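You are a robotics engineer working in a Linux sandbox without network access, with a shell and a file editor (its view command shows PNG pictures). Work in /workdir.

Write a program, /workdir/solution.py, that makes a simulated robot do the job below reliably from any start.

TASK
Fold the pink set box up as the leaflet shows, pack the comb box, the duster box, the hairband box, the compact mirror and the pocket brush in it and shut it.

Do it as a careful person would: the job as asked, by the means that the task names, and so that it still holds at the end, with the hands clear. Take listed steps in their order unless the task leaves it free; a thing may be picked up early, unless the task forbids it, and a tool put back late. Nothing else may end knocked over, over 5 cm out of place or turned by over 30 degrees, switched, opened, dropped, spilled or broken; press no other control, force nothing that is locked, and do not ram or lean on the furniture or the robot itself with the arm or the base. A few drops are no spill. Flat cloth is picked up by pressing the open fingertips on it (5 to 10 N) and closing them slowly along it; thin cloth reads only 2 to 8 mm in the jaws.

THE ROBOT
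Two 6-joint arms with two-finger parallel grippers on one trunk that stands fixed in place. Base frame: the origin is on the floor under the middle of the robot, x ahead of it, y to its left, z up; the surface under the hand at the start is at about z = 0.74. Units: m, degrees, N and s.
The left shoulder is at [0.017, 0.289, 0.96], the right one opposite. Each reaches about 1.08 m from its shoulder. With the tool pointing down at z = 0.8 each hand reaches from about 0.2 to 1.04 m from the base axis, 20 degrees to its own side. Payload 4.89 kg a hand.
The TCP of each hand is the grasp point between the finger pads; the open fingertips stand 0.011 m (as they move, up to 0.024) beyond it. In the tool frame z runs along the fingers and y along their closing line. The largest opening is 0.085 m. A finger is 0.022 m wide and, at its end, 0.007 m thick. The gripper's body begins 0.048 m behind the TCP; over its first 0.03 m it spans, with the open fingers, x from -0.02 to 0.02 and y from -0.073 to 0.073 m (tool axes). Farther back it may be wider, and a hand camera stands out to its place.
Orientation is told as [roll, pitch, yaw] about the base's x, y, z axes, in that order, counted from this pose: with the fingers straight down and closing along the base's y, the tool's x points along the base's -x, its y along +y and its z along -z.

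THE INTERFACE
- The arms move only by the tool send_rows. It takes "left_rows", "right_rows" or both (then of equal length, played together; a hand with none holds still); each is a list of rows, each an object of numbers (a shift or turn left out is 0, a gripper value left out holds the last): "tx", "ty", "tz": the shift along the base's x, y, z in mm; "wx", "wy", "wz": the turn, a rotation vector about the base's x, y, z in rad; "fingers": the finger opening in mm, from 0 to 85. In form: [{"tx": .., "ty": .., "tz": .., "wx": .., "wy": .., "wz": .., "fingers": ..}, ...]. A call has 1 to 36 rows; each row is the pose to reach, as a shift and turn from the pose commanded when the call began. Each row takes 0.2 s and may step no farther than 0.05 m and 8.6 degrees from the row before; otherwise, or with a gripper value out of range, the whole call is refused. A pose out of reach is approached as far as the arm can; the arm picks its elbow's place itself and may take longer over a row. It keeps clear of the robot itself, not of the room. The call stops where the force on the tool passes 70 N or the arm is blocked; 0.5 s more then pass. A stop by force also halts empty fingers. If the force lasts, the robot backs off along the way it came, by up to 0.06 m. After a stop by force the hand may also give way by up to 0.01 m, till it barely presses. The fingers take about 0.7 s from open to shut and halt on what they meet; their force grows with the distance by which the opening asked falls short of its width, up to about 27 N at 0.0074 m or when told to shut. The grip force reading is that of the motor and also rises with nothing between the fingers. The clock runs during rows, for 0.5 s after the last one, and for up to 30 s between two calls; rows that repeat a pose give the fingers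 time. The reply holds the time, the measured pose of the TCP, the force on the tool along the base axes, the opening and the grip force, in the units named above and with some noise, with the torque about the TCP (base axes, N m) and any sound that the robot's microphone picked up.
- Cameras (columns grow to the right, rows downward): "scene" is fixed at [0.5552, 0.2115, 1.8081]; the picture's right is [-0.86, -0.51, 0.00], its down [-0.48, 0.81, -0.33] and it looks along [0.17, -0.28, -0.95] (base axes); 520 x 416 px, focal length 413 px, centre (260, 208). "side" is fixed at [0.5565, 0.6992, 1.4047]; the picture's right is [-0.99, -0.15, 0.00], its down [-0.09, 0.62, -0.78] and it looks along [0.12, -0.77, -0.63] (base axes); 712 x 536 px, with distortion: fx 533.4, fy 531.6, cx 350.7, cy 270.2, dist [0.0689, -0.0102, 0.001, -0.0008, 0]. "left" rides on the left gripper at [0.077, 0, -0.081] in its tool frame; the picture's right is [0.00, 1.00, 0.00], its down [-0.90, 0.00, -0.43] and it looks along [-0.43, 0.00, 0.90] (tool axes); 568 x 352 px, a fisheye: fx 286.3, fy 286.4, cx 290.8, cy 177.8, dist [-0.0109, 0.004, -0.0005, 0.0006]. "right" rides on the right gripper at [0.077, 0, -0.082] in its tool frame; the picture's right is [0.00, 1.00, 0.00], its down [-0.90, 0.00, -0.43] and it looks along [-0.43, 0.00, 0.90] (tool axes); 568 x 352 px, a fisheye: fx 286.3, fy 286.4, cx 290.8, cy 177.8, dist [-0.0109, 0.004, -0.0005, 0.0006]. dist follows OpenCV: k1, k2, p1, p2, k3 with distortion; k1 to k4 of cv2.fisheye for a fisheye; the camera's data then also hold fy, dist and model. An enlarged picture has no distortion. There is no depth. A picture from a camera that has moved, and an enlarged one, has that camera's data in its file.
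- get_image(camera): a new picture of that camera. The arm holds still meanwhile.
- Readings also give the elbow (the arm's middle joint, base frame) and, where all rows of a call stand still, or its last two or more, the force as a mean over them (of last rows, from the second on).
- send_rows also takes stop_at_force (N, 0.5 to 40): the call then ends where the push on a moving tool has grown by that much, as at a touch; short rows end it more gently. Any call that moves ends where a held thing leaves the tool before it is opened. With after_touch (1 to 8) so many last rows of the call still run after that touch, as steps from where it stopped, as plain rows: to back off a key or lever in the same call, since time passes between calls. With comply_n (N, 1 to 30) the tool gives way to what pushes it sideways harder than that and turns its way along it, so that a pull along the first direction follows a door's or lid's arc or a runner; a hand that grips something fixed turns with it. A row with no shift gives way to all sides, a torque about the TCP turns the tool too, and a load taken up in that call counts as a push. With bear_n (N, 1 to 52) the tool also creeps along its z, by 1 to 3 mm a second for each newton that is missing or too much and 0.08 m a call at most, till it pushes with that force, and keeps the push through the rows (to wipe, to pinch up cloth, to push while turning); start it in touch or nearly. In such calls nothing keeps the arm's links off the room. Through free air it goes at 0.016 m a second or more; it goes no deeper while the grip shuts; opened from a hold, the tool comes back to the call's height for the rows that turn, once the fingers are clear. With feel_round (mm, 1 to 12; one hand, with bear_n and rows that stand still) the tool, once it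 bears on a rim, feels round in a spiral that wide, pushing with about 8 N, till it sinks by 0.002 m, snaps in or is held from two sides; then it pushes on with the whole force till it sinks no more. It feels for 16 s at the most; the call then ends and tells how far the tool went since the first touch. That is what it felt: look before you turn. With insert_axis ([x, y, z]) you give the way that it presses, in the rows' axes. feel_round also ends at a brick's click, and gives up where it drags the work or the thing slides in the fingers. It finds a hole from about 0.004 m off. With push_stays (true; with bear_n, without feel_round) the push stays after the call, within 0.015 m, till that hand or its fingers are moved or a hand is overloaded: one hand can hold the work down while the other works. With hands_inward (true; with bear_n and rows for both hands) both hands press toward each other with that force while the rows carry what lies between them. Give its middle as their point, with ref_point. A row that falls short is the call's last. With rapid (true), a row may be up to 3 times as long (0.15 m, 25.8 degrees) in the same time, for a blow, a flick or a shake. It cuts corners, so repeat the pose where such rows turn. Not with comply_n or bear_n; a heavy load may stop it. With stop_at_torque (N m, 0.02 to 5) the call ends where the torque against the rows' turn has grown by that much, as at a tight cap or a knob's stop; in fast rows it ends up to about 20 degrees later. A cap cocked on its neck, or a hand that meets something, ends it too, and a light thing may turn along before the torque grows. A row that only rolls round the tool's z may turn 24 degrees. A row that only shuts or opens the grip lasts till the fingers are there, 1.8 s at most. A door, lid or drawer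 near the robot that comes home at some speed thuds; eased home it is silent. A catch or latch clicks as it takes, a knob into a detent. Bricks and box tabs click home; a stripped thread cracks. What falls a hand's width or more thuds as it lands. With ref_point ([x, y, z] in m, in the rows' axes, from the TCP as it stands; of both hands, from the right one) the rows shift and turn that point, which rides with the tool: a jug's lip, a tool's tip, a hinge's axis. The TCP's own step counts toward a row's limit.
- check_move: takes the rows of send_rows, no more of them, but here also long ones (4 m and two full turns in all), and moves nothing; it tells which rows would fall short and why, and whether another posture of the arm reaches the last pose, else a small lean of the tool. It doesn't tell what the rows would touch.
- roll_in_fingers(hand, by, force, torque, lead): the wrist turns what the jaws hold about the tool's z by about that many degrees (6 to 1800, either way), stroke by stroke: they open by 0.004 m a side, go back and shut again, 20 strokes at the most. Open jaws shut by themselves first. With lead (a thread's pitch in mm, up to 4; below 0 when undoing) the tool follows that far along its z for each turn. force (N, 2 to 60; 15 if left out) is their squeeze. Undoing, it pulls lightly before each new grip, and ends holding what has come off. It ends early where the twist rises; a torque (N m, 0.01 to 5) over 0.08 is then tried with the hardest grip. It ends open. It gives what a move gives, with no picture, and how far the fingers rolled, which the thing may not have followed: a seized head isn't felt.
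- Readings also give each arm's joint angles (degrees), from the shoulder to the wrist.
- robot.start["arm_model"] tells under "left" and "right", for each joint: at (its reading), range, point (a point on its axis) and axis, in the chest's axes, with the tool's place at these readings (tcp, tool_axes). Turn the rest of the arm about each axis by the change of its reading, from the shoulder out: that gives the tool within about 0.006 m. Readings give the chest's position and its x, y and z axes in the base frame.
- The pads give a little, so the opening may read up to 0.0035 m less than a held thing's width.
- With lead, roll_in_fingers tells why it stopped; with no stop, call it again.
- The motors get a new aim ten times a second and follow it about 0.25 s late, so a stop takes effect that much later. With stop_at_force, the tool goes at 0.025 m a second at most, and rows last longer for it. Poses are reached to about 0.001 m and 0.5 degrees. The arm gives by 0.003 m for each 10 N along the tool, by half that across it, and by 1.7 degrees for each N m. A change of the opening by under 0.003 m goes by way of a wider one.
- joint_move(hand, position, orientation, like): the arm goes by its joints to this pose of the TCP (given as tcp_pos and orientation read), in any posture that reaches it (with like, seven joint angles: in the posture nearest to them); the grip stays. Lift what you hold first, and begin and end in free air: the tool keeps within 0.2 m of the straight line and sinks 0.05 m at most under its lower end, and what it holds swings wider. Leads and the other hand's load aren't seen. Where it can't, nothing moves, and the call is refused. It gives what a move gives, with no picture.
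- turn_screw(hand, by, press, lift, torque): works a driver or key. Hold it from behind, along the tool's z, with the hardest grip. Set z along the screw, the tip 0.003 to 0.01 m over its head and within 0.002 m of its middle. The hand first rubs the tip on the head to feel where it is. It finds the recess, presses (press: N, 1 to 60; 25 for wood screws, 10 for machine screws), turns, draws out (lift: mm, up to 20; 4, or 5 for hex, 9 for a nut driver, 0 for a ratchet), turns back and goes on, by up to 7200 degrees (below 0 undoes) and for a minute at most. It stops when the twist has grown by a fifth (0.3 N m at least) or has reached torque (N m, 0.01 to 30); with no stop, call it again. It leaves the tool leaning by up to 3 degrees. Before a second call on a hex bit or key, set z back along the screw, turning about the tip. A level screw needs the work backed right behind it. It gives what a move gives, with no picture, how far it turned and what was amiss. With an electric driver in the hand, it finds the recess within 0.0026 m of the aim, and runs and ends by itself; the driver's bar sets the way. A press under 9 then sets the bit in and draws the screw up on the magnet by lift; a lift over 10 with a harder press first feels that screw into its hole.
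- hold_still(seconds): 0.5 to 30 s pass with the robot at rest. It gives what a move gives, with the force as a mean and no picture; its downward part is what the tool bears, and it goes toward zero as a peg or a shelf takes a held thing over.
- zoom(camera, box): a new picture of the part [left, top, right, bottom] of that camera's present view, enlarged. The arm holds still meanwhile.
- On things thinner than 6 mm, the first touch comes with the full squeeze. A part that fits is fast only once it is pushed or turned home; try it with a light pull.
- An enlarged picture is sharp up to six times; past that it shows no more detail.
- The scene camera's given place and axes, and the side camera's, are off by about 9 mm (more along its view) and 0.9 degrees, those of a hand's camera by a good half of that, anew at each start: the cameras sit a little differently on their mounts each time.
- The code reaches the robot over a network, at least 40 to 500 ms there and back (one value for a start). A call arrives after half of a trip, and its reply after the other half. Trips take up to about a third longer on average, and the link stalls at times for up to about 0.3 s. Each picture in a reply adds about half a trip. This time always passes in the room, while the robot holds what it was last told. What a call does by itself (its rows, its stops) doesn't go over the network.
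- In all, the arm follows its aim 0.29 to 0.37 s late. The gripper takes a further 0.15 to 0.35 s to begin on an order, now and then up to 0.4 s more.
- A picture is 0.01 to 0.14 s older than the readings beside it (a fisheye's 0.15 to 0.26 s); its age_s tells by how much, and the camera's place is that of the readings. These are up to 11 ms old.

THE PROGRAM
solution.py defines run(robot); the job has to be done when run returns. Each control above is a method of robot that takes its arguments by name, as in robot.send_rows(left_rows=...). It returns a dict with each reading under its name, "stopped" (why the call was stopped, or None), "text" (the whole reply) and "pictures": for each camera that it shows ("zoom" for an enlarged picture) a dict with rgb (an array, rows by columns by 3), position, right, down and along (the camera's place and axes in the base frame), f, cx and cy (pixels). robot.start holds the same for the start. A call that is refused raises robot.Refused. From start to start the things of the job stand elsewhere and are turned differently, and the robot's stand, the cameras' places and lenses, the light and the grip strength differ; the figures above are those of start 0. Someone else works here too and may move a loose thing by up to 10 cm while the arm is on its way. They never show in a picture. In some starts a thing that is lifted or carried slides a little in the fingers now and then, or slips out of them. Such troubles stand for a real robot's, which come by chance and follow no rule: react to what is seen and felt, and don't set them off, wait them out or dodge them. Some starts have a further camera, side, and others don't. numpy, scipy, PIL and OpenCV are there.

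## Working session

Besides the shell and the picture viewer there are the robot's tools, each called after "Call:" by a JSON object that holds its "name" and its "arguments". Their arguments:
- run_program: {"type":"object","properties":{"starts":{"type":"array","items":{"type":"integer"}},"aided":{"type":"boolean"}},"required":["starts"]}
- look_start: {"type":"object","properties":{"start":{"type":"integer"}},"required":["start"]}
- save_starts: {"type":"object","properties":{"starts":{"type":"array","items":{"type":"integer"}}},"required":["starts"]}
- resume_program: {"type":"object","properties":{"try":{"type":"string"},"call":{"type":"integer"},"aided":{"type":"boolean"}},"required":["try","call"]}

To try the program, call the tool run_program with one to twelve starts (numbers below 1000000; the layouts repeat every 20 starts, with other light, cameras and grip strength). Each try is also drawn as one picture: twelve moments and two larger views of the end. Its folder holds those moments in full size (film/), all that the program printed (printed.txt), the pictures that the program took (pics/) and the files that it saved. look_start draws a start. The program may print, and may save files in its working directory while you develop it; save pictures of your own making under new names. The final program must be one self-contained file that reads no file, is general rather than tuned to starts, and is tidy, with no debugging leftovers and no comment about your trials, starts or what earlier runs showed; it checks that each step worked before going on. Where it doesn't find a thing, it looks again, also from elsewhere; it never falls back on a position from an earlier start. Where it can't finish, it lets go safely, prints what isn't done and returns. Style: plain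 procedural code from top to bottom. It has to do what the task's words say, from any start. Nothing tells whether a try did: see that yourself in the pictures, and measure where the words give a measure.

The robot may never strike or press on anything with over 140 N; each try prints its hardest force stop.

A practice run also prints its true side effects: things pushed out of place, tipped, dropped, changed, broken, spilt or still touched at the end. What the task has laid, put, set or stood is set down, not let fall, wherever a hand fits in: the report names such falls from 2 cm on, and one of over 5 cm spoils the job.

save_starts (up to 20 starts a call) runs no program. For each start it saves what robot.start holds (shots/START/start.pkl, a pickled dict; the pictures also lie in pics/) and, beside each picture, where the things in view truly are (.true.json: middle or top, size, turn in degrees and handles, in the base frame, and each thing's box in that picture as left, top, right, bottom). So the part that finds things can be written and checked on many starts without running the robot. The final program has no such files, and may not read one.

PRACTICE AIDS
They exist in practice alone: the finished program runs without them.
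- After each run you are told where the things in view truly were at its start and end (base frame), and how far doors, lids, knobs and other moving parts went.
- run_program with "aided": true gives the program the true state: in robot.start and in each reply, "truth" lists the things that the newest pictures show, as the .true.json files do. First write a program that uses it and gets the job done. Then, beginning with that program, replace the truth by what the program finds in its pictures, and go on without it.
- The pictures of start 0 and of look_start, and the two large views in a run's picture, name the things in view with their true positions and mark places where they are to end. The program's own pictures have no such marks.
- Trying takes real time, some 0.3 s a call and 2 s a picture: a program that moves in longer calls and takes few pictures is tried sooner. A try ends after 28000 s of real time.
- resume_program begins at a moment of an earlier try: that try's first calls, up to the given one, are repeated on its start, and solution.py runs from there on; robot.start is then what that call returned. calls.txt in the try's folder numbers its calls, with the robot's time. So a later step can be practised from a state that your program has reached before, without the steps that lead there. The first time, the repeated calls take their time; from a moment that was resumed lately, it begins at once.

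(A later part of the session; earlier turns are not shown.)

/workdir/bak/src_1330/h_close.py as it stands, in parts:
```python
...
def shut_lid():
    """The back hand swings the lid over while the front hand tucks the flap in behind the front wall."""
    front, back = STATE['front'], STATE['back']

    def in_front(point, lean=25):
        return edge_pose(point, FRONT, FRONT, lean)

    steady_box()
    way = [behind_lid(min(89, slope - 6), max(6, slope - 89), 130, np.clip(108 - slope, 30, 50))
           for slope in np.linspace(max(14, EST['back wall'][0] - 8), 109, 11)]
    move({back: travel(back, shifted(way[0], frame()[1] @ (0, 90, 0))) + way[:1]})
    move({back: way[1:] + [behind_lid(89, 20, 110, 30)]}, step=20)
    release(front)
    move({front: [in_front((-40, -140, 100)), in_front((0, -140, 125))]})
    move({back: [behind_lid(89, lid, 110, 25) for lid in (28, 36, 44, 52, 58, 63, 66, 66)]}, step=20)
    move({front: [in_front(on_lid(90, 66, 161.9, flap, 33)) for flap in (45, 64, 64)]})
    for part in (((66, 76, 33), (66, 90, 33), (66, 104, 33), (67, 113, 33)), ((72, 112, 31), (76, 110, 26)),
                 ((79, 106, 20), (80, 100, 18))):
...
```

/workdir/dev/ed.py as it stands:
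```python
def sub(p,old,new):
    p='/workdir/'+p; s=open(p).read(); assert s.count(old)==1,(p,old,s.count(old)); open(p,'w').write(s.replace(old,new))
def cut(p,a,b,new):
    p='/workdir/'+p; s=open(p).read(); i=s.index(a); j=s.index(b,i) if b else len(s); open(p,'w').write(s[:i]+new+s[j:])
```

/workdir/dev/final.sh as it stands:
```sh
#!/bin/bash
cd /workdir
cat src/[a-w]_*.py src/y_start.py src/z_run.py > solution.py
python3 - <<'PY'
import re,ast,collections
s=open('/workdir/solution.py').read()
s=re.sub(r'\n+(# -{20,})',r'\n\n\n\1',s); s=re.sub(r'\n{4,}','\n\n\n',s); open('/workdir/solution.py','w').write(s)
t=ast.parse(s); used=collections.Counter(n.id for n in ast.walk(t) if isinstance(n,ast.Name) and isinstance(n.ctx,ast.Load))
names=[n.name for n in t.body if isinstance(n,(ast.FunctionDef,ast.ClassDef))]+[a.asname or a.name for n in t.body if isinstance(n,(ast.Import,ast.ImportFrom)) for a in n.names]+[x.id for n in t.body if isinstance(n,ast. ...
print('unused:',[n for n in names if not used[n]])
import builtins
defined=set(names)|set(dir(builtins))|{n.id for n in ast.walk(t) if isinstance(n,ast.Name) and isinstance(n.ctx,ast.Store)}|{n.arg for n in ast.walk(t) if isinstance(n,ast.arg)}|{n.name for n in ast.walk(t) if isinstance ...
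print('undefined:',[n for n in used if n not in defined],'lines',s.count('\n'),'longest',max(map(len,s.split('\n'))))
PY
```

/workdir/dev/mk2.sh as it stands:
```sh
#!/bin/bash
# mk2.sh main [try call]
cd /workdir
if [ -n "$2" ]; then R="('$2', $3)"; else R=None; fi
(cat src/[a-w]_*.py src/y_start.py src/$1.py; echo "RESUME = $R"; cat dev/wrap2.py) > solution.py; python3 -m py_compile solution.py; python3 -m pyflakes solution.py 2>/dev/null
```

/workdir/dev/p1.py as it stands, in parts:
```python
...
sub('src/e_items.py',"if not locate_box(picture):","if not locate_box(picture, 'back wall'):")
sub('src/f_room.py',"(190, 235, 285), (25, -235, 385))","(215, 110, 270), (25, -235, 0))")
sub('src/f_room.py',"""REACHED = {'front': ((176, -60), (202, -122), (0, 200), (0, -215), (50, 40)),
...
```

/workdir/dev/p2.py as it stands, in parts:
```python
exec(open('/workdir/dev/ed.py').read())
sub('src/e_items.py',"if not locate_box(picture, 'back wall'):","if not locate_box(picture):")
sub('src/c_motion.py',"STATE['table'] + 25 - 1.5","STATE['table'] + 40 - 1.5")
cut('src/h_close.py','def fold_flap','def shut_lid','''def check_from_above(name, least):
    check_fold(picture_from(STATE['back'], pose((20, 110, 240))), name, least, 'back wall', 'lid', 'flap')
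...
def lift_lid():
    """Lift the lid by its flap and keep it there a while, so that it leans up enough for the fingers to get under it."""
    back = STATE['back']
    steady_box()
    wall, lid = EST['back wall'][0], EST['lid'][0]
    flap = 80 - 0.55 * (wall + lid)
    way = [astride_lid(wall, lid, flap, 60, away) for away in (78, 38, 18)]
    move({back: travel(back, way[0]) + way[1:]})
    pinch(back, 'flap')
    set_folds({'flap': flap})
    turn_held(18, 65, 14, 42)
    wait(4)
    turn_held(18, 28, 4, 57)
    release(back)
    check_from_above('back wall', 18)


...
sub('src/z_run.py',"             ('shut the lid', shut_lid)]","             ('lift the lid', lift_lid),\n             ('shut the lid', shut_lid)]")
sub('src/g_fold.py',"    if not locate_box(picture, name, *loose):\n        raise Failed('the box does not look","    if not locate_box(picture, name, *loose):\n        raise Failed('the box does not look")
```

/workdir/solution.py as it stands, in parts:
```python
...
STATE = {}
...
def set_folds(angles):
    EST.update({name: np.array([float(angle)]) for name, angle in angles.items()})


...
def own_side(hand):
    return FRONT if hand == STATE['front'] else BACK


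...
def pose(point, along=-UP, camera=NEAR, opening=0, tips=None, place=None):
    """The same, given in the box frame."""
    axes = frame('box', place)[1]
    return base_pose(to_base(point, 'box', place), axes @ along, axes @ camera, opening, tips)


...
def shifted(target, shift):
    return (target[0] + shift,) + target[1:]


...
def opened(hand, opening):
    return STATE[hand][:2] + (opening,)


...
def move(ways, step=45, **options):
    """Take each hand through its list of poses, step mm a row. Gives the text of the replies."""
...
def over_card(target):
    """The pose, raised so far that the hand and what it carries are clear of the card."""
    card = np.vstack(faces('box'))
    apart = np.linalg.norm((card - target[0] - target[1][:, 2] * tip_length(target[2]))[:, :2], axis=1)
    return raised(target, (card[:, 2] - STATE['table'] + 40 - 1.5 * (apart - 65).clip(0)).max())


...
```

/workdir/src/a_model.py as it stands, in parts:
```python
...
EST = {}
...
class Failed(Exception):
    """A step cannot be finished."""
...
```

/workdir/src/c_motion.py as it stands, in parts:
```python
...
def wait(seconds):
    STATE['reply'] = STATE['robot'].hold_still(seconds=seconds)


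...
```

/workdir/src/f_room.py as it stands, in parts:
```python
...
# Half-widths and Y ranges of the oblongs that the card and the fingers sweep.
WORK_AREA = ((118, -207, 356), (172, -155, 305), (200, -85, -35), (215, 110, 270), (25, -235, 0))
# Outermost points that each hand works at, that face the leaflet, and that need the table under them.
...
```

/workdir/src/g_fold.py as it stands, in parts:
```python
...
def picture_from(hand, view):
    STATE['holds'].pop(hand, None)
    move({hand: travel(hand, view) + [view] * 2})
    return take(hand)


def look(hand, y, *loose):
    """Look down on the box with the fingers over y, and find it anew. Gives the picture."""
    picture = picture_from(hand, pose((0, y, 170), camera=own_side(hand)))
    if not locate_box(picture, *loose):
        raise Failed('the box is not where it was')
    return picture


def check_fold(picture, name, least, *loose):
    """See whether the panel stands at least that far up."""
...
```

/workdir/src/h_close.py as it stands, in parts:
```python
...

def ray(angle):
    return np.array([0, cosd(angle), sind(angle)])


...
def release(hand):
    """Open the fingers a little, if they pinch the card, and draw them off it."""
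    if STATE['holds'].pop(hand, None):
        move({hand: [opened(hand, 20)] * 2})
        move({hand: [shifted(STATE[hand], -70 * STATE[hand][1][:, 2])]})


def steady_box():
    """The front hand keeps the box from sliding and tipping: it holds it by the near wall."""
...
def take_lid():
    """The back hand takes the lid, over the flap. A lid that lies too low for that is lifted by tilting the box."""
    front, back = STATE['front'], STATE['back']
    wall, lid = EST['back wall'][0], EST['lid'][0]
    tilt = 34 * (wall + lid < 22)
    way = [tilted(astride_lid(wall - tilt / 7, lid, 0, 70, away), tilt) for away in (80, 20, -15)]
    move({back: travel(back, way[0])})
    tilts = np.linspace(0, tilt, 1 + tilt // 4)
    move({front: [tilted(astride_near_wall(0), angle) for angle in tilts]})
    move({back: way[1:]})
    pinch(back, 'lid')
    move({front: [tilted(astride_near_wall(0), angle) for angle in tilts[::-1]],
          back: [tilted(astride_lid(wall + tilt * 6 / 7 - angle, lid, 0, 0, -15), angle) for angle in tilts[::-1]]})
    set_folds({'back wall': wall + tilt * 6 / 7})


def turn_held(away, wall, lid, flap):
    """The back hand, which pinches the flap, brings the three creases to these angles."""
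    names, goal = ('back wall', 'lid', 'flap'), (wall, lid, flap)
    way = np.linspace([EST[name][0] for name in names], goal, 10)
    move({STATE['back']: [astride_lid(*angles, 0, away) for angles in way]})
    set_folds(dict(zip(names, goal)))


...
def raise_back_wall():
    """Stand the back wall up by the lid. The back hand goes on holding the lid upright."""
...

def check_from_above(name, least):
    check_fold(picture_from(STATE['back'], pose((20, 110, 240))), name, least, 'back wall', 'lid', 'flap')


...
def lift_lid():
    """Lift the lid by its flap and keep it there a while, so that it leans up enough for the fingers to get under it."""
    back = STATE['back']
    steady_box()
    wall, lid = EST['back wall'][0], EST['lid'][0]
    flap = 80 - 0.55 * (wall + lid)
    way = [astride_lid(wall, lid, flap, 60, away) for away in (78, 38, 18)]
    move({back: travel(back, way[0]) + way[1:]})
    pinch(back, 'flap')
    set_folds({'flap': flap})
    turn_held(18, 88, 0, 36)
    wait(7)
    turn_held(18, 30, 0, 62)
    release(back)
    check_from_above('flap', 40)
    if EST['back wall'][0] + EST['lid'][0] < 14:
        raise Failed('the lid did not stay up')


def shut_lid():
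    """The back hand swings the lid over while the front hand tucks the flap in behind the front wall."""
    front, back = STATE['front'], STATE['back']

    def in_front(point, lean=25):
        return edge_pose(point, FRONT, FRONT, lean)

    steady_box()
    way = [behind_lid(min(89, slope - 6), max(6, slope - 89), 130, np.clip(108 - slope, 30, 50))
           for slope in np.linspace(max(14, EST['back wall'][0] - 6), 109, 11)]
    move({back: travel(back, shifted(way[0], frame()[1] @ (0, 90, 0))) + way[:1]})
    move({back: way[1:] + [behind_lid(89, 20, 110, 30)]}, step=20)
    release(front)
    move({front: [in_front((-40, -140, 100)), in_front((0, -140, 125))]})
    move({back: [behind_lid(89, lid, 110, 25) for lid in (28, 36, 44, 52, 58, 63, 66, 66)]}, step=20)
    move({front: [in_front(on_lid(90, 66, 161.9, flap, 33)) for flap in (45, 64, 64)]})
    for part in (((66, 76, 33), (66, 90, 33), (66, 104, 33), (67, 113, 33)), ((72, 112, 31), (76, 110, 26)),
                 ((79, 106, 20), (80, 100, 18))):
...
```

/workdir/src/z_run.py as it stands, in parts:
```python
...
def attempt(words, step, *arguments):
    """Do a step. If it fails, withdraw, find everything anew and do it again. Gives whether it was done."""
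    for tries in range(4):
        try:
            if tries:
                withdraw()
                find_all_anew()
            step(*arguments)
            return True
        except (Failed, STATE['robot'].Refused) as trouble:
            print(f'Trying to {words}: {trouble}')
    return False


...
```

```bash
cd /workdir; grep -E "raise_lid|shut_lid|seen back" runs/043_start58/log.txt | cut -c1-140; cat > dev/p3.py <<'E'
exec(open('/workdir/dev/ed.py').read())
sub('src/h_close.py',"""    turn_held(18, 65, 14, 42)
    wait(4)
    turn_held(18, 28, 4, 57)
    release(back)
    check_from_above('back wall', 18)
""","""    turn_held(18, 88, 0, 36)
    wait(7)
    turn_held(18, 30, 0, 62)
    release(back)
    check_from_above('flap', 40)
    if EST['back wall'][0] + EST['lid'][0] < 14:
        raise Failed('the lid did not stay up')
""")
sub('src/h_close.py',"np.linspace(max(14, EST['back wall'][0] - 8), 109, 11)","np.linspace(max(14, EST['back wall'][0] - 6), 109, 11)")
E
python3 dev/p3.py; sed "/pack the {name}/d" src/z_run.py | sed "s/^            if tries:/            if tries and _N[0] > 117: return False\n            if tries:/" > src/x_tmp.py; dev/mk2.sh x_tmp 043_start58 117
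```

```text
[219] raise_lid t=491.4 
[220] raise_lid t=493.5 w=1.8 flap=79
[221] raise_lid t=496.2 B(2,1,3) w=1.8 flap=43 lid=12
[222] raise_lid t=500.8 B(2,1,3) 
[223] raise_lid t=502.6 w=1.8 flap=59 lid=0
[224] raise_lid t=504.7 flap=57
[225] raise_lid t=508.6 bw=22
[226] raise_lid pic right 
   > seen back wall=18
[227] shut_lid t=511.3 
[228] shut_lid t=512.3 
[229] shut_lid t=517.4 lid=18
[230] shut_lid t=519.0 
[231] shut_lid t=521.1 bw=90
[232] shut_lid t=523.5 lid=65
[233] shut_lid t=525.1 flap=65
[234] shut_lid t=526.7 F(1,-3,-0) flap=110 lid=71
[235] shut_lid t=527.8 B(-1,3,4) flap=113 lid=79
[236] shut_lid t=529.0 F(-0,-3,-1) B(1,2,4) lid=86 flap=93 bw=87
[237] shut_lid t=530.7 flap=91 iw=94
[238] shut_lid t=532.6 B(-4,7,16) lid=92 flap=89
[239] shut_lid t=541.2 B(-2,6,16) 
[240] shut_lid t=543.3 lid=94 flap=86
[244] shut_lid t=553.3 Fbe=90
[245] shut_lid pic right 
```

Call:
{"name": "resume_program", "arguments": {"try": "043_start58", "call": 117, "aided": true}}

```text
start 58: the program ran to its end; ended at 465 s after 78 calls; force stops 0; side effects: none; picture: runs/051_start58/film.png
truly, at the start (base frame, m): pink set box middle [0.688, -0.038, 0.741], turned 151.0 degrees; comb box middle [0.838, -0.48, 0.748], turned -79.0 degrees; pink set box inside top [0.688, -0.039, 0.742], turned 151.0 degrees; duster box middle [0.816, -0.305, 0.753], turned -139.0 degrees; hairband box middle [0.671, -0.452, 0.751], turned 178.0 degrees; compact mirror middle [0.56, 0.369, 0.748], turned -96.0 degrees; pocket brush middle [0.706, 0.383, 0.752], turned -67.0 degrees; pink set box right front ear middle [0.627, 0.124, 0.741], turned to -0.0 degrees (shut 90.0, open 0.0); pink set box lid flap middle [0.532, -0.318, 0.741], turned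 to 0.0 degrees (shut 90.0, open 0.0); pink set box right side middle [0.573, 0.026, 0.741], turned to 0.0 degrees (shut 90.0, open 0.0); pink set box lid middle [0.582, -0.228, 0.741], turned to 0.0 degrees (shut 90.0, open 0.0); pink set box right lid wing middle [0.473, -0.171, 0.741], turned to 0.0 degrees (shut 90.0, open 0.0); pink set box left lid wing middle [0.688, -0.291, 0.741], turned to 0.0 degrees (shut 90.0, open 0.0); pink set box front wall middle [0.742, 0.059, 0.741], turned to -0.0 degrees (shut 90.0, open 0.0); pink set box wall top middle [0.756, 0.084, 0.741], turned to -0.0 degrees (shut 90.0, open 0.0); pink set box right back ear middle [0.52, -0.07, 0.741], turned to 0.0 degrees (shut 90.0, open 0.0)
truly, at the end (base frame, m): pink set box middle [0.667, -0.032, 0.741], turned 178.0 degrees; comb box middle [0.838, -0.48, 0.748], turned -79.0 degrees; duster box middle [0.749, -0.557, 0.753], turned -138.0 degrees; hairband box middle [0.671, -0.452, 0.751], turned 178.0 degrees; compact mirror middle [0.56, 0.369, 0.748], turned -96.0 degrees; pocket brush middle [0.706, 0.383, 0.752], turned -67.0 degrees
truly, parts that move: pink set box right front ear turns from 90 (shut) to 0 (open) degrees: -0 at the start, -0 to 89.6 on the way, 89.6 at the end; pink set box lid flap turns from 90 (shut) to 0 (open) degrees: 0 at the start, -0.8 to 106.7 on the way, 85.6 at the end; pink set box right side turns from 90 (shut) to 0 (open) degrees: 0 at the start, 0 to 90.7 on the way, 89.7 at the end; pink set box lid turns from 90 (shut) to 0 (open) degrees: 0 at the start, -2.1 to 94.3 on the way, 94.3 at the end; pink set box right lid wing turns from 90 (shut) to 0 (open) degrees: 0 at the start, 0 to 160.5 on the way, 93.8 at the end; pink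 set box left lid wing turns from 90 (shut) to 0 (open) degrees: 0 at the start, 0 to 157.1 on the way, 91.7 at the end; pink set box front wall turns from 90 (shut) to 0 (open) degrees: -0 at the start, -0 to 89.5 on the way, 89.5 at the end; pink set box wall top turns from 90 (shut) to 0 (open) degrees: -0 at the start, -0 to 85.6 on the way, 84.9 at the end
The box is folded, packed and shut.
```

```bash
cd /workdir; sed -n '/^\[153\]/,$p' runs/051_start58/log.txt | cut -c1-150
```

```text
[153] turn_held t=364.1 w=1.9 flap=102
[154] fold_flap t=370.6 
[155] turn_held t=373.4 B(0,-3,0) w=1.9 flap=56
[156] release t=375.9 
[157] release t=377.0 bw=6
[158] release t=378.6 
[159] release t=379.9 
[160] picture_from t=382.6 
[161] picture_from pic right 
   > seen flap=75
   > box True sup=0.92 [667. -33. -92.] err=(1.1,-0.7,-0.24) flap=56 back wall=8 lid=-2 flap=56
[162] picture_from t=385.1 
[163] picture_from pic left 
   > box True sup=0.82 [667. -33. -92.] err=(0.9,-0.5,0.02)
[164] steady_box t=387.6 
[165] steady_box t=389.9 
[166] pinch t=391.7 w=2.0 
[167] lift_lid t=394.4 
[168] pinch t=396.4 w=2.0 flap=79
[169] turn_held t=399.3 B(-4,0,4) w=2.0 flap=33 lid=24
[170] lift_lid t=406.9 F(3,-0,0) B(-3,1,3) 
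[171] turn_held t=409.6 F(-2,-3,0) w=2.0 flap=60 lid=21
[172] release t=411.2 lid=12 iw=94
[173] release t=412.3 bw=10 lid=9
[174] picture_from t=414.7 
[175] picture_from pic right 
   > seen flap=70
   > box True sup=0.93 [667. -33. -92.] err=(1.5,-0.6,-0.14) flap=58 back wall=13 lid=6 flap=58
[176] shut_lid t=419.4 
[177] shut_lid t=424.5 lid=23
[178] release t=426.1 
[179] release t=427.2 bw=87
[180] shut_lid t=429.0 
[181] shut_lid t=431.3 lid=64 bw=90
[182] shut_lid t=432.9 flap=72
[183] shut_lid t=434.4 flap=107 lid=71 bw=86
[184] shut_lid t=435.6 flap=104 lid=80 bw=88
[185] shut_lid t=436.7 lid=85 flap=92
[186] shut_lid t=438.3 
[187] shut_lid t=440.2 B(-3,3,12) lid=92 flap=89 bw=90
[188] shut_lid t=448.8 B(-3,3,11) 
[189] shut_lid t=450.9 lid=94 flap=86 bw=88
[190] picture_from t=453.7 
[191] picture_from pic left 
   > box True sup=0.82 [668. -31. -92.] err=(0.8,-0.5,-0.02)
[192] park t=458.1 
[193] picture_from t=460.9 Fbe=90
[194] picture_from pic right 
   > seen lid=94
[195] park t=465.0 
PRINT The box is folded, packed and shut.
END real 450
```

```bash
cd /workdir; cat > dev/p4.py <<'E'
exec(open('/workdir/dev/ed.py').read())
sub('src/h_close.py',"EST['lid'][0] < 14:","EST['lid'][0] < 12:")
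sub('src/h_close.py',"np.linspace(max(14, EST['back wall'][0] - 6), 109, 11)","np.linspace(max(12, EST['back wall'][0] - 6), 109, 11)")
sub('src/h_close.py',"set_folds({'back wall': wall + tilt * 6 / 7})","set_folds({'back wall': wall + tilt * 6 / 7, 'flap': 0})")
sub('src/h_close.py',"    front, back = STATE['front'], STATE['back']\n    raise_back_wall()\n    steady_box()\n","    front, back = STATE['front'], STATE['back']\n    if EST['flap'][0] >= 40:\n        return\n    raise_back_wall()\n    steady_box()\n")
sub('src/h_close.py',"""def check_from_above(name, least):
    check_fold(picture_from(STATE['back'], pose((20, 110, 240))), name, least, 'back wall', 'lid', 'flap')
""","""def check_flap():
    \"\"\"Look from above whether the flap is bent, and how far up the lid leans.\"\"\"
    check_fold(picture_from(STATE['back'], pose((20, 110, 240))), 'flap', 40, 'back wall', 'lid')
""")
s=open('/workdir/src/h_close.py').read().replace("check_from_above('flap', 40)","check_flap()"); open('/workdir/src/h_close.py','w').write(s)
sub('src/h_close.py','''def ray(angle):
''','''def ray(angle):
    """The direction that rises at this angle toward the lid's side."""
''')
sub('src/h_close.py','''    """Open the fingers a little, if they pinch the card, and draw them off it."""
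    if STATE['holds'].pop(hand, None):
        move({hand: [opened(hand, 20)] * 2})
        move({hand: [shifted(STATE[hand], -70 * STATE[hand][1][:, 2])]})
''','''    """Open the fingers a little and draw them off the card."""
    del STATE['holds'][hand]
    move({hand: [opened(hand, 20)] * 2})
    move({hand: [shifted(STATE[hand], -70 * STATE[hand][1][:, 2])]})
''')
sub('src/g_fold.py',"picture_from(hand, pose((0, y, 170), camera=own_side(hand)))","picture_from(hand, over_card(pose((0, y, 170), camera=own_side(hand))))")
sub('src/f_room.py',"(215, 110, 270), ","")
sub('src/z_run.py',"""    \"\"\"Put down what is held, draw the fingers back the way that they point and take the hands aside.\"\"\"""","""    \"\"\"Put down what is held, draw the fingers back and take the hands aside. A lid that they held up springs back.\"\"\"""")
E
python3 dev/p4.py; dev/final.sh; python3 -m py_compile solution.py; cp solution.py bak/solution_v2a.py; cp -r src bak/src_1515; sed -n '/^# -* the lid/,$p' solution.py
```

```text
unused: ['run']
undefined: [] lines 1421 longest 125
# ---------------------------------------------------------------- the lid

def ray(angle):
    """The direction that rises at this angle toward the lid's side."""
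    return np.array([0, cosd(angle), sind(angle)])


def on_lid(wall, lid, length, flap=0, down_flap=0):
    """A point on the outside of the lid, or of its flap, with the three creases at these angles."""
    return ((0, 84.6, 0) + 52.1 * ray(wall) + length * ray(wall + lid) + down_flap * ray(wall + lid + flap)
            + 0.85 * ray(wall + lid + flap - 90))


def behind_lid(wall, lid, length, lean):
    return edge_pose(on_lid(wall, lid, length), BACK, BACK, lean)


def astride_lid(wall, lid, flap, opening, away=0):
    """The fingers come over the flap's end, and their tips stand away beyond its crease."""
    return pose(on_lid(wall, lid, 161.9, flap, away), -ray(wall + lid + flap), NEAR, opening, 0)


def astride_near_wall(opening, away=0):
    return pose((-106, -12, 38) + away * ray(120), -ray(120), FRONT, opening, 0)


def tilted(target, angle):
    """The pose as it rides along when the box is tilted about its front edge."""
    edge, axes = to_base((0, -84.6, 0)), frame()[1]
    turn = axes @ Rotation.from_euler('x', angle, degrees=True).as_matrix() @ axes.T
    return edge + turn @ (target[0] - edge), turn @ target[1], target[2]


def pinch(hand, name):
    move({hand: [opened(hand, 0)] * 2})
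    if not 0.8 < width(hand) < 4:
        raise Failed(f'the {name} is not between the fingers')
    STATE['holds'][hand] = name


def release(hand):
    """Open the fingers a little and draw them off the card."""
    del STATE['holds'][hand]
    move({hand: [opened(hand, 20)] * 2})
    move({hand: [shifted(STATE[hand], -70 * STATE[hand][1][:, 2])]})


def steady_box():
    """The front hand keeps the box from sliding and tipping: it holds it by the near wall."""
    front = STATE['front']
    if STATE['holds'].get(front) == 'near wall':
        return
    look(front, -90)
    move({front: travel(front, astride_near_wall(40, 60)) + [astride_near_wall(40, 30)] * 2})
    if feel_down(front, astride_near_wall(40)):
        raise Failed('the fingers do not get astride the near wall')
    pinch(front, 'near wall')


def take_lid():
    """The back hand takes the lid, over the flap. A lid that lies too low for that is lifted by tilting the box."""
    front, back = STATE['front'], STATE['back']
    wall, lid = EST['back wall'][0], EST['lid'][0]
    tilt = 34 * (wall + lid < 22)
    way = [tilted(astride_lid(wall - tilt / 7, lid, 0, 70, away), tilt) for away in (80, 20, -15)]
    move({back: travel(back, way[0])})
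    tilts = np.linspace(0, tilt, 1 + tilt // 4)
    move({front: [tilted(astride_near_wall(0), angle) for angle in tilts]})
    move({back: way[1:]})
    pinch(back, 'lid')
    move({front: [tilted(astride_near_wall(0), angle) for angle in tilts[::-1]],
          back: [tilted(astride_lid(wall + tilt * 6 / 7 - angle, lid, 0, 0, -15), angle) for angle in tilts[::-1]]})
    set_folds({'back wall': wall + tilt * 6 / 7, 'flap': 0})


def turn_held(away, wall, lid, flap):
    """The back hand, which pinches the flap, brings the three creases to these angles."""
    names, goal = ('back wall', 'lid', 'flap'), (wall, lid, flap)
    way = np.linspace([EST[name][0] for name in names], goal, 10)
    move({STATE['back']: [astride_lid(*angles, 0, away) for angles in way]})
    set_folds(dict(zip(names, goal)))


def check_from_front(name, least):
    """Check a fold of the upright lid. The fingers that hold the lid tell its place better than this picture does."""
    front, before = STATE['front'], dict(EST)
    move({front: [pose((0, -20, 190), -ray(120), FRONT)] * 3})
    picture = take(front)
    locate_box(picture, 'back wall', 'lid')
    check_fold(picture, name, least, 'back wall', 'lid')
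    EST.update(before)


def raise_back_wall():
    """Stand the back wall up by the lid. The back hand goes on holding the lid upright."""
    if STATE['holds'].get(STATE['back']) == 'lid':
        return
    steady_box()
    take_lid()
    turn_held(-15, 89, 5, 0)
    wait(6)
    turn_held(-15, 72, 17, 0)
    release(STATE['front'])
    check_from_front('back wall', 55)


def fold_wing(side):
    """The front hand hooks the wing by its upper edge and presses it round, well past square."""
    front, s, name = STATE['front'], SIDES[side], side + ' wing'
    raise_back_wall()
    wall, lid = EST['back wall'][0], EST['lid'][0]

    def over_lid(x, length, height):
        return pose(on_lid(wall, lid, length) + (x * s, 0, 0) + height * ray(wall + lid + 90), -ray(wall + lid + 60), FRONT)

    def at(angle):
        return over_lid(111 + 34 * cosd(angle), np.interp(angle, (80, 110), (144, 127)),
                        34 * sind(angle) + np.interp(angle, (60, 105, 160), (-22, 6, 7.5)))

    move({front: [over_lid(144, 205, 60), over_lid(144, 154, -29)]
          + [at(angle) for angle in (-12, 10, 35, 60, 80, 92, 105, 120, 138, 152, 162, 168, 168)]})
    wait(5)
    move({front: [at(125), at(100), over_lid(117, 133, 38), over_lid(117, 160, 90)]})
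    set_folds({name: 92})
    check_from_front(name, 85)


def check_flap():
    """Look from above whether the flap is bent, and how far up the lid leans."""
    check_fold(picture_from(STATE['back'], pose((20, 110, 240))), 'flap', 40, 'back wall', 'lid')


def fold_flap():
    """The back hand slides up to the flap alone, turns that about its crease and lays the lid back for packing."""
    front, back = STATE['front'], STATE['back']
    if EST['flap'][0] >= 40:
        return
    raise_back_wall()
    steady_box()
    turn_held(-15, 36, 4, 0)
    move({back: [astride_lid(36, 4, 0, 10, away) for away in (-15, -15, -15, 15)]})
    pinch(back, 'flap')
    turn_held(15, 2, 0, 102)
    wait(6)
    turn_held(15, 16, -4, 57)
    release(back)
    release(front)
    check_flap()


def lift_lid():
    """Lift the lid by its flap and keep it there a while, so that it leans up enough for the fingers to get under it."""
    back = STATE['back']
    steady_box()
    wall, lid = EST['back wall'][0], EST['lid'][0]
    flap = 80 - 0.55 * (wall + lid)
    way = [astride_lid(wall, lid, flap, 60, away) for away in (78, 38, 18)]
    move({back: travel(back, way[0]) + way[1:]})
    pinch(back, 'flap')
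    set_folds({'flap': flap})
    turn_held(18, 88, 0, 36)
    wait(7)
    turn_held(18, 30, 0, 62)
    release(back)
    check_flap()
    if EST['back wall'][0] + EST['lid'][0] < 12:
        raise Failed('the lid did not stay up')


def shut_lid():
    """The back hand swings the lid over while the front hand tucks the flap in behind the front wall."""
    front, back = STATE['front'], STATE['back']

    def in_front(point, lean=25):
        return edge_pose(point, FRONT, FRONT, lean)

    steady_box()
    way = [behind_lid(min(89, slope - 6), max(6, slope - 89), 130, np.clip(108 - slope, 30, 50))
           for slope in np.linspace(max(12, EST['back wall'][0] - 6), 109, 11)]
    move({back: travel(back, shifted(way[0], frame()[1] @ (0, 90, 0))) + way[:1]})
    move({back: way[1:] + [behind_lid(89, 20, 110, 30)]}, step=20)
    release(front)
    move({front: [in_front((-40, -140, 100)), in_front((0, -140, 125))]})
    move({back: [behind_lid(89, lid, 110, 25) for lid in (28, 36, 44, 52, 58, 63, 66, 66)]}, step=20)
    move({front: [in_front(on_lid(90, 66, 161.9, flap, 33)) for flap in (45, 64, 64)]})
    for part in (((66, 76, 33), (66, 90, 33), (66, 104, 33), (67, 113, 33)), ((72, 112, 31), (76, 110, 26)),
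                 ((79, 106, 20), (80, 100, 18))):
        move({front: [in_front(on_lid(90, lid, 161.9, flap, down)) for lid, flap, down in part],
              back: [behind_lid(90, lid, 110, 25) for lid, _, _ in part]}, step=20)
    move({front: [in_front((0, -110, 70), 30), in_front((0, -110, 35), 40), in_front((0, -87, 35), 40)]})
    way = [behind_lid(90, lid, length, 25) for lid, length in ((84, 110), (88, 110), (88, 130), (90.5, 130))]
    move({back: way + way[-1:]}, step=15)
    wait(8)
    move({back: [raised(STATE[back], height) for height in (65, 200)],
          front: [in_front((0, -130, 45), 40), in_front((0, -180, 150), 40)]}, step=25)
    set_folds({'back wall': 88, 'lid': 94, 'flap': 86})
    look(front, -90)
    park(front)
    if seen_angle(picture_from(back, edge_pose((0, 140, 90), BACK, BACK, 35)), 'lid', range(94, 40, -2)) < 90:
        raise Failed('the lid did not stay shut')
    park(back)


# ---------------------------------------------------------------- the job

def start(robot):
    STATE.clear()
    STATE.update(robot=robot, reply=robot.start, table=740.0, mirror=1, carrying=None, holds={}, found=set(), packed=[],
                 latched=False, neutral={camera: 0.07 for camera in HANDS + ('scene',)})
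    STATE.update({hand: measured(hand) + (min(85, width(hand)),) for hand in HANDS})
    EST.update({camera: np.zeros(6) for camera in STATE['neutral']})
    EST.update({thing: np.zeros(3) for thing in ('box', *ITEMS)})
    EST['lift'] = np.zeros(1)
    set_folds({name: 0 for name in PANELS})


def withdraw():
    """Put down what is held, draw the fingers back and take the hands aside. A lid that they held up springs back."""
    if STATE['carrying']:
        put_back()
    let_go(*HANDS)
    move({hand: [shifted(STATE[hand], -70 * STATE[hand][1][:, 2])] for hand in HANDS})
    park(*HANDS)
    if EST['back wall'][0] > 35 and EST['lid'][0] < 30:
        set_folds({'back wall': 35, 'lid': 3})


def find_all_anew():
    scene = take_scene()
    if not locate_box(scene):
        look_for('box', scene)
        EST['box'][2] = wrap(EST['box'][2])
    revise_folds(scene)
    locate_box(scene)
    find_items(scene)


def attempt(words, step, *arguments):
    """Do a step. If it fails, withdraw, find everything anew and do it again. Gives whether it was done."""
    for tries in range(4):
        try:
            if tries:
                withdraw()
                find_all_anew()
            step(*arguments)
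            return True
        except (Failed, STATE['robot'].Refused) as trouble:
            print(f'Trying to {words}: {trouble}')
    return False


def run(robot):
    start(robot)
    steps = [('find the things', survey),
             ('make room', make_room),
             ('fold the first side wall', fold_wall, True),
             ('slide the blank to its working place', drag_box),
             ('fold the second side wall', fold_wall, False),
             *((f'fold the {side} front ear', fold_front_ear, side) for side in ('near', 'far')),
             ('fold and latch the front wall', fold_front_wall),
             *((f'fold the {side} back ear', fold_back_ear, side) for side in ('near', 'far')),
             ('raise the back wall', raise_back_wall),
             *((f'fold the {side} wing', fold_wing, side) for side in ('far', 'near')),
             ('fold the flap', fold_flap),
             *((f'pack the {name}', pack, name) for name in ITEMS),
             ('lift the lid', lift_lid),
             ('shut the lid', shut_lid)]
    while steps and attempt(*steps[0]):
        steps.pop(0)
    if not steps:
        print('The box is folded, packed and shut.')
        return
    print('Not done: ' + ', '.join(step[0] for step in steps))
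    try:
        withdraw()
    except (Failed, robot.Refused) as trouble:
        print(f'The hands could not be taken aside: {trouble}')
```

Call:
{"name": "run_program", "arguments": {"starts": [402,403,406,407,408,410,411,413,414,417,418,419]}}

```text
start 402: the program ran to its end; ended at 369 s after 152 calls; force stops 0; side effects: none; picture: runs/052_start402/film.png
truly, at the start (base frame, m): pink set box middle [0.545, -0.058, 0.741], turned 171.0 degrees; comb box middle [0.464, -0.305, 0.75], turned 27.0 degrees; pink set box inside top [0.544, -0.059, 0.742], turned 171.0 degrees; duster box middle [0.616, -0.368, 0.755], turned 150.0 degrees; hairband box middle [0.711, -0.495, 0.751], turned 52.0 degrees; compact mirror middle [0.488, 0.253, 0.748], turned 101.0 degrees; pocket brush middle [0.747, 0.332, 0.752], turned 139.0 degrees; pink set box inner wall middle [0.571, 0.107, 0.741], turned to 0.0 degrees (shut 90.0, open 0.0); pink set box wall top middle [0.566, 0.08, 0.741], turned to 0.0 degrees (shut 90.0, open 0.0); pink set box front wall middle [0.562, 0.052, 0.741], turned to -0.0 degrees (shut 90.0, open 0.0); pink set box right front ear middle [0.432, 0.073, 0.741], turned to -0.0 degrees (shut 90.0, open 0.0); pink set box left front ear middle [0.692, 0.032, 0.741], turned to 0.0 degrees (shut 90.0, open 0.0); pink set box right side middle [0.414, -0.037, 0.741], turned to -0.0 degrees (shut 90.0, open 0.0); pink set box left lid wing middle [0.632, -0.296, 0.741], turned to -0.0 degrees (shut 90.0, open 0.0); pink set box left side middle [0.675, -0.078, 0.741], turned to 0.0 degrees (shut 90.0, open 0.0); pink set box lid flap middle [0.494, -0.374, 0.741], turned to 0.0 degrees (shut 90.0, open 0.0)
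truly, at the end (base frame, m): pink set box middle [0.555, -0.056, 0.741], turned 173.0 degrees; comb box middle [0.475, -0.486, 0.748], turned 27.0 degrees; pink set box inside top [0.554, -0.057, 0.742], turned 173.0 degrees; duster box middle [0.736, -0.369, 0.753], turned 151.0 degrees; hairband box middle [0.711, -0.495, 0.751], turned 52.0 degrees; compact mirror middle [0.488, 0.253, 0.748], turned 101.0 degrees; pocket brush middle [0.747, 0.332, 0.752], turned 139.0 degrees; pink set box lid flap middle [0.515, -0.374, 0.741], turned to 0.1 degrees (shut 90.0, open 0.0); gift tray middle [0.63, 0.845, 0.751], turned -90.0 degrees; folded blue t-shirt middle [0.666, 0.845, 0.774], turned -89.0 degrees
truly, parts that move: pink set box inner wall turns from 90 (shut) to 0 (open) degrees: 0 at the start, 0 to 47.4 on the way, 47.4 at the end; pink set box wall top turns from 90 (shut) to 0 (open) degrees: 0 at the start, -0.6 to 0 on the way, -0.4 at the end; pink set box front wall turns from 90 (shut) to 0 (open) degrees: -0 at the start, -0 to 0.2 on the way, 0.1 at the end; pink set box right front ear turns from 90 (shut) to 0 (open) degrees: -0 at the start, -26.6 to 155.8 on the way, 88.4 at the end; pink set box left front ear turns from 90 (shut) to 0 (open) degrees: 0 at the start, -27.7 to 158.9 on the way, 90.3 at the end; pink set box right side turns from 90 (shut) to 0 (open) degrees: -0 at the start, -0 to 148.6 on the way, 87.6 at the end; pink set box left lid wing turns from 90 (shut) to 0 (open) degrees: -0 at the start, -0 to -0 on the way, 0 at the end; pink set box left side turns from 90 (shut) to 0 (open) degrees: 0 at the start, 0 to 150 on the way, 88.4 at the end
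Trying to fold and latch the front wall: the inner wall is not behind the fingers
Trying to fold and latch the front wall: the inner wall is not behind the fingers
Trying to fold and latch the front wall: the inner wall is not behind the fingers
Trying to fold and latch the front wall: the inner wall is not behind the fingers
Not done: fold and latch the front wall, fold the near back ear, fold the far back ear, raise the back wall, fold the far wing, fold the near wing, fold the flap, pack the comb box, pack the duster box, pack the hairband box, pack the compact mirror, pack the pocket brush, lift the lid, shut the lid

start 403: the program ran to its end; ended at 404 s after 177 calls; force stops 0; side effects: none; picture: runs/052_start403/film.png
truly, at the start (base frame, m): pink set box middle [0.669, -0.048, 0.741], turned -8.0 degrees; comb box middle [0.845, -0.324, 0.748], turned 35.0 degrees; pink set box inside top [0.669, -0.047, 0.742], turned -8.0 degrees; duster box middle [0.56, -0.439, 0.753], turned 77.0 degrees; hairband box middle [0.687, -0.352, 0.751], turned 45.0 degrees; compact mirror middle [0.568, 0.442, 0.748], turned 123.0 degrees; pocket brush middle [0.76, 0.465, 0.752], turned -30.0 degrees; pink set box lid flap middle [0.712, 0.27, 0.741], turned to 0.0 degrees (shut 90.0, open 0.0); pink set box inner wall middle [0.646, -0.214, 0.741], turned to -0.0 degrees (shut 90.0, open 0.0); pink set box wall top middle [0.65, -0.186, 0.741], turned to -0.0 degrees (shut 90.0, open 0.0); pink set box lid middle [0.698, 0.167, 0.741], turned to 0.0 degrees (shut 90.0, open 0.0); pink set box front wall middle [0.654, -0.158, 0.741], turned to -0.0 degrees (shut 90.0, open 0.0); pink set box left front ear middle [0.523, -0.141,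 0.741], turned to -0.0 degrees (shut 90.0, open 0.0); pink set box left lid wing middle [0.577, 0.188, 0.741], turned to 0.0 degrees (shut 90.0, open 0.0); pink set box right lid wing middle [0.821, 0.155, 0.741], turned to 0.0 degrees (shut 90.0, open 0.0); leaflet middle [0.954, 0.123, 0.873], turned -99.0 degrees
truly, at the end (base frame, m): pink set box middle [0.659, -0.033, 0.779], turned 0.0 degrees; comb box middle [0.845, -0.324, 0.748], turned 35.0 degrees; pink set box inside top [0.659, -0.031, 0.779], turned 0.0 degrees; duster box middle [0.56, -0.439, 0.753], turned 77.0 degrees; hairband box middle [0.687, -0.352, 0.751], turned 45.0 degrees; compact mirror middle [0.568, 0.442, 0.748], turned 123.0 degrees; pocket brush middle [0.76, 0.465, 0.752], turned -30.0 degrees
truly, parts that move: pink set box lid flap turns from 90 (shut) to 0 (open) degrees: 0 at the start, -0.9 to 1.1 on the way, 0.9 at the end; pink set box inner wall turns from 90 (shut) to 0 (open) degrees: -0 at the start, -0 to 138 on the way, 94.4 at the end; pink set box wall top turns from 90 (shut) to 0 (open) degrees: -0 at the start, -0 to 88.1 on the way, 84.8 at the end; pink set box lid turns from 90 (shut) to 0 (open) degrees: 0 at the start, -1.9 to 13 on the way, -1.5 at the end; pink set box front wall turns from 90 (shut) to 0 (open) degrees: -0 at the start, -0 to 90.6 on the way, 89.5 at the end; pink set box left front ear turns from 90 (shut) to 0 (open) degrees: -0 at the start, -24.5 to 155.2 on the way, 89.6 at the end; pink set box left lid wing turns from 90 (shut) to 0 (open) degrees: 0 at the start, 0 to 0 on the way, 0 at the end; pink set box right lid wing turns from 90 (shut) to 0 (open) degrees: 0 at the start, 0 to 157.7 on the way, 92.2 at the end
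Trying to fold the far wing: the far wing stands at only 30 degrees
Trying to fold the far wing: the box is not where it was
Trying to fold the far wing: the box is not where it was
Trying to fold the far wing: the box is not where it was
Not done: fold the far wing, fold the near wing, fold the flap, pack the comb box, pack the duster box, pack the hairband box, pack the compact mirror, pack the pocket brush, lift the lid, shut the lid

start 406: the program ran to its end; ended at 672 s after 267 calls; force stops 0; side effects: none; picture: runs/052_start406/film.png
truly, at the start (base frame, m): pink set box middle [0.652, 0.089, 0.741], turned 150.0 degrees; comb box middle [0.856, -0.504, 0.748], turned 144.0 degrees; pink set box inside top [0.651, 0.088, 0.742], turned 150.0 degrees; duster box middle [0.869, -0.382, 0.753], turned -28.0 degrees; hairband box middle [0.593, -0.32, 0.751], turned -73.0 degrees; compact mirror middle [0.612, 0.335, 0.748], turned 163.0 degrees; pocket brush middle [0.775, 0.342, 0.752], turned -178.0 degrees; pink set box right side middle [0.537, 0.155, 0.741], turned to 0.0 degrees (shut 90.0, open 0.0); pink set box right back ear middle [0.482, 0.06, 0.741], turned to 0.0 degrees (shut 90.0, open 0.0); pink set box right front ear middle [0.594, 0.252, 0.741], turned to -0.0 degrees (shut 90.0, open 0.0); pink set box left lid wing middle [0.647, -0.164, 0.741], turned to 0.0 degrees (shut 90.0, open 0.0); pink set box back wall middle [0.596, -0.007, 0.741], turned to -0.0 degrees (shut 90.0, open 0.0); pink set box front wall middle [0.707, 0.185, 0.741], turned to -0.0 degrees (shut 90.0, open 0.0); pink set box lid flap middle [0.491, -0.188, 0.741], turned to 0.0 degrees (shut 90.0, open 0.0); pink set box wall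 top middle [0.721, 0.209, 0.741], turned to -0.0 degrees (shut 90.0, open 0.0); pink set box right lid wing middle [0.434, -0.041, 0.741], turned to 0.0 degrees (shut 90.0, open 0.0)
truly, at the end (base frame, m): pink set box middle [0.657, 0.097, 0.741], turned 166.0 degrees; comb box middle [0.613, 0.05, 0.75], turned 166.0 degrees; pink set box inside top [0.657, 0.096, 0.742], turned 166.0 degrees; duster box middle [0.626, 0.155, 0.755], turned -15.0 degrees; hairband box middle [0.712, 0.125, 0.753], turned 76.0 degrees; compact mirror middle [0.697, 0.063, 0.75], turned 59.0 degrees; pocket brush middle [0.617, 0.103, 0.754], turned 164.0 degrees
truly, parts that move: pink set box right side turns from 90 (shut) to 0 (open) degrees: 0 at the start, 0 to 149.3 on the way, 90.2 at the end; pink set box right back ear turns from 90 (shut) to 0 (open) degrees: 0 at the start, -27.7 to 159.7 on the way, 89.5 at the end; pink set box right front ear turns from 90 (shut) to 0 (open) degrees: -0 at the start, -27.7 to 155.8 on the way, 89.6 at the end; pink set box left lid wing turns from 90 (shut) to 0 (open) degrees: 0 at the start, 0 to 161.6 on the way, 94.7 at the end; pink set box back wall turns from 90 (shut) to 0 (open) degrees: -0 at the start, -3.7 to 90.5 on the way, 87.8 at the end; pink set box front wall turns from 90 (shut) to 0 (open) degrees: -0 at the start, -0 to 90.6 on the way, 89.5 at the end; pink set box lid flap turns from 90 (shut) to 0 (open) degrees: 0 at the start, -1 to 106.8 on the way, 85.6 at the end; pink set box wall top turns from 90 (shut) to 0 (open) degrees: -0 at the start, -0 to 88.1 on the way, 85.9 at the end
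The box is folded, packed and shut.

start 407: the program ran to its end; ended at 613 s after 262 calls; force stops 0; side effects: none; picture: runs/052_start407/film.png
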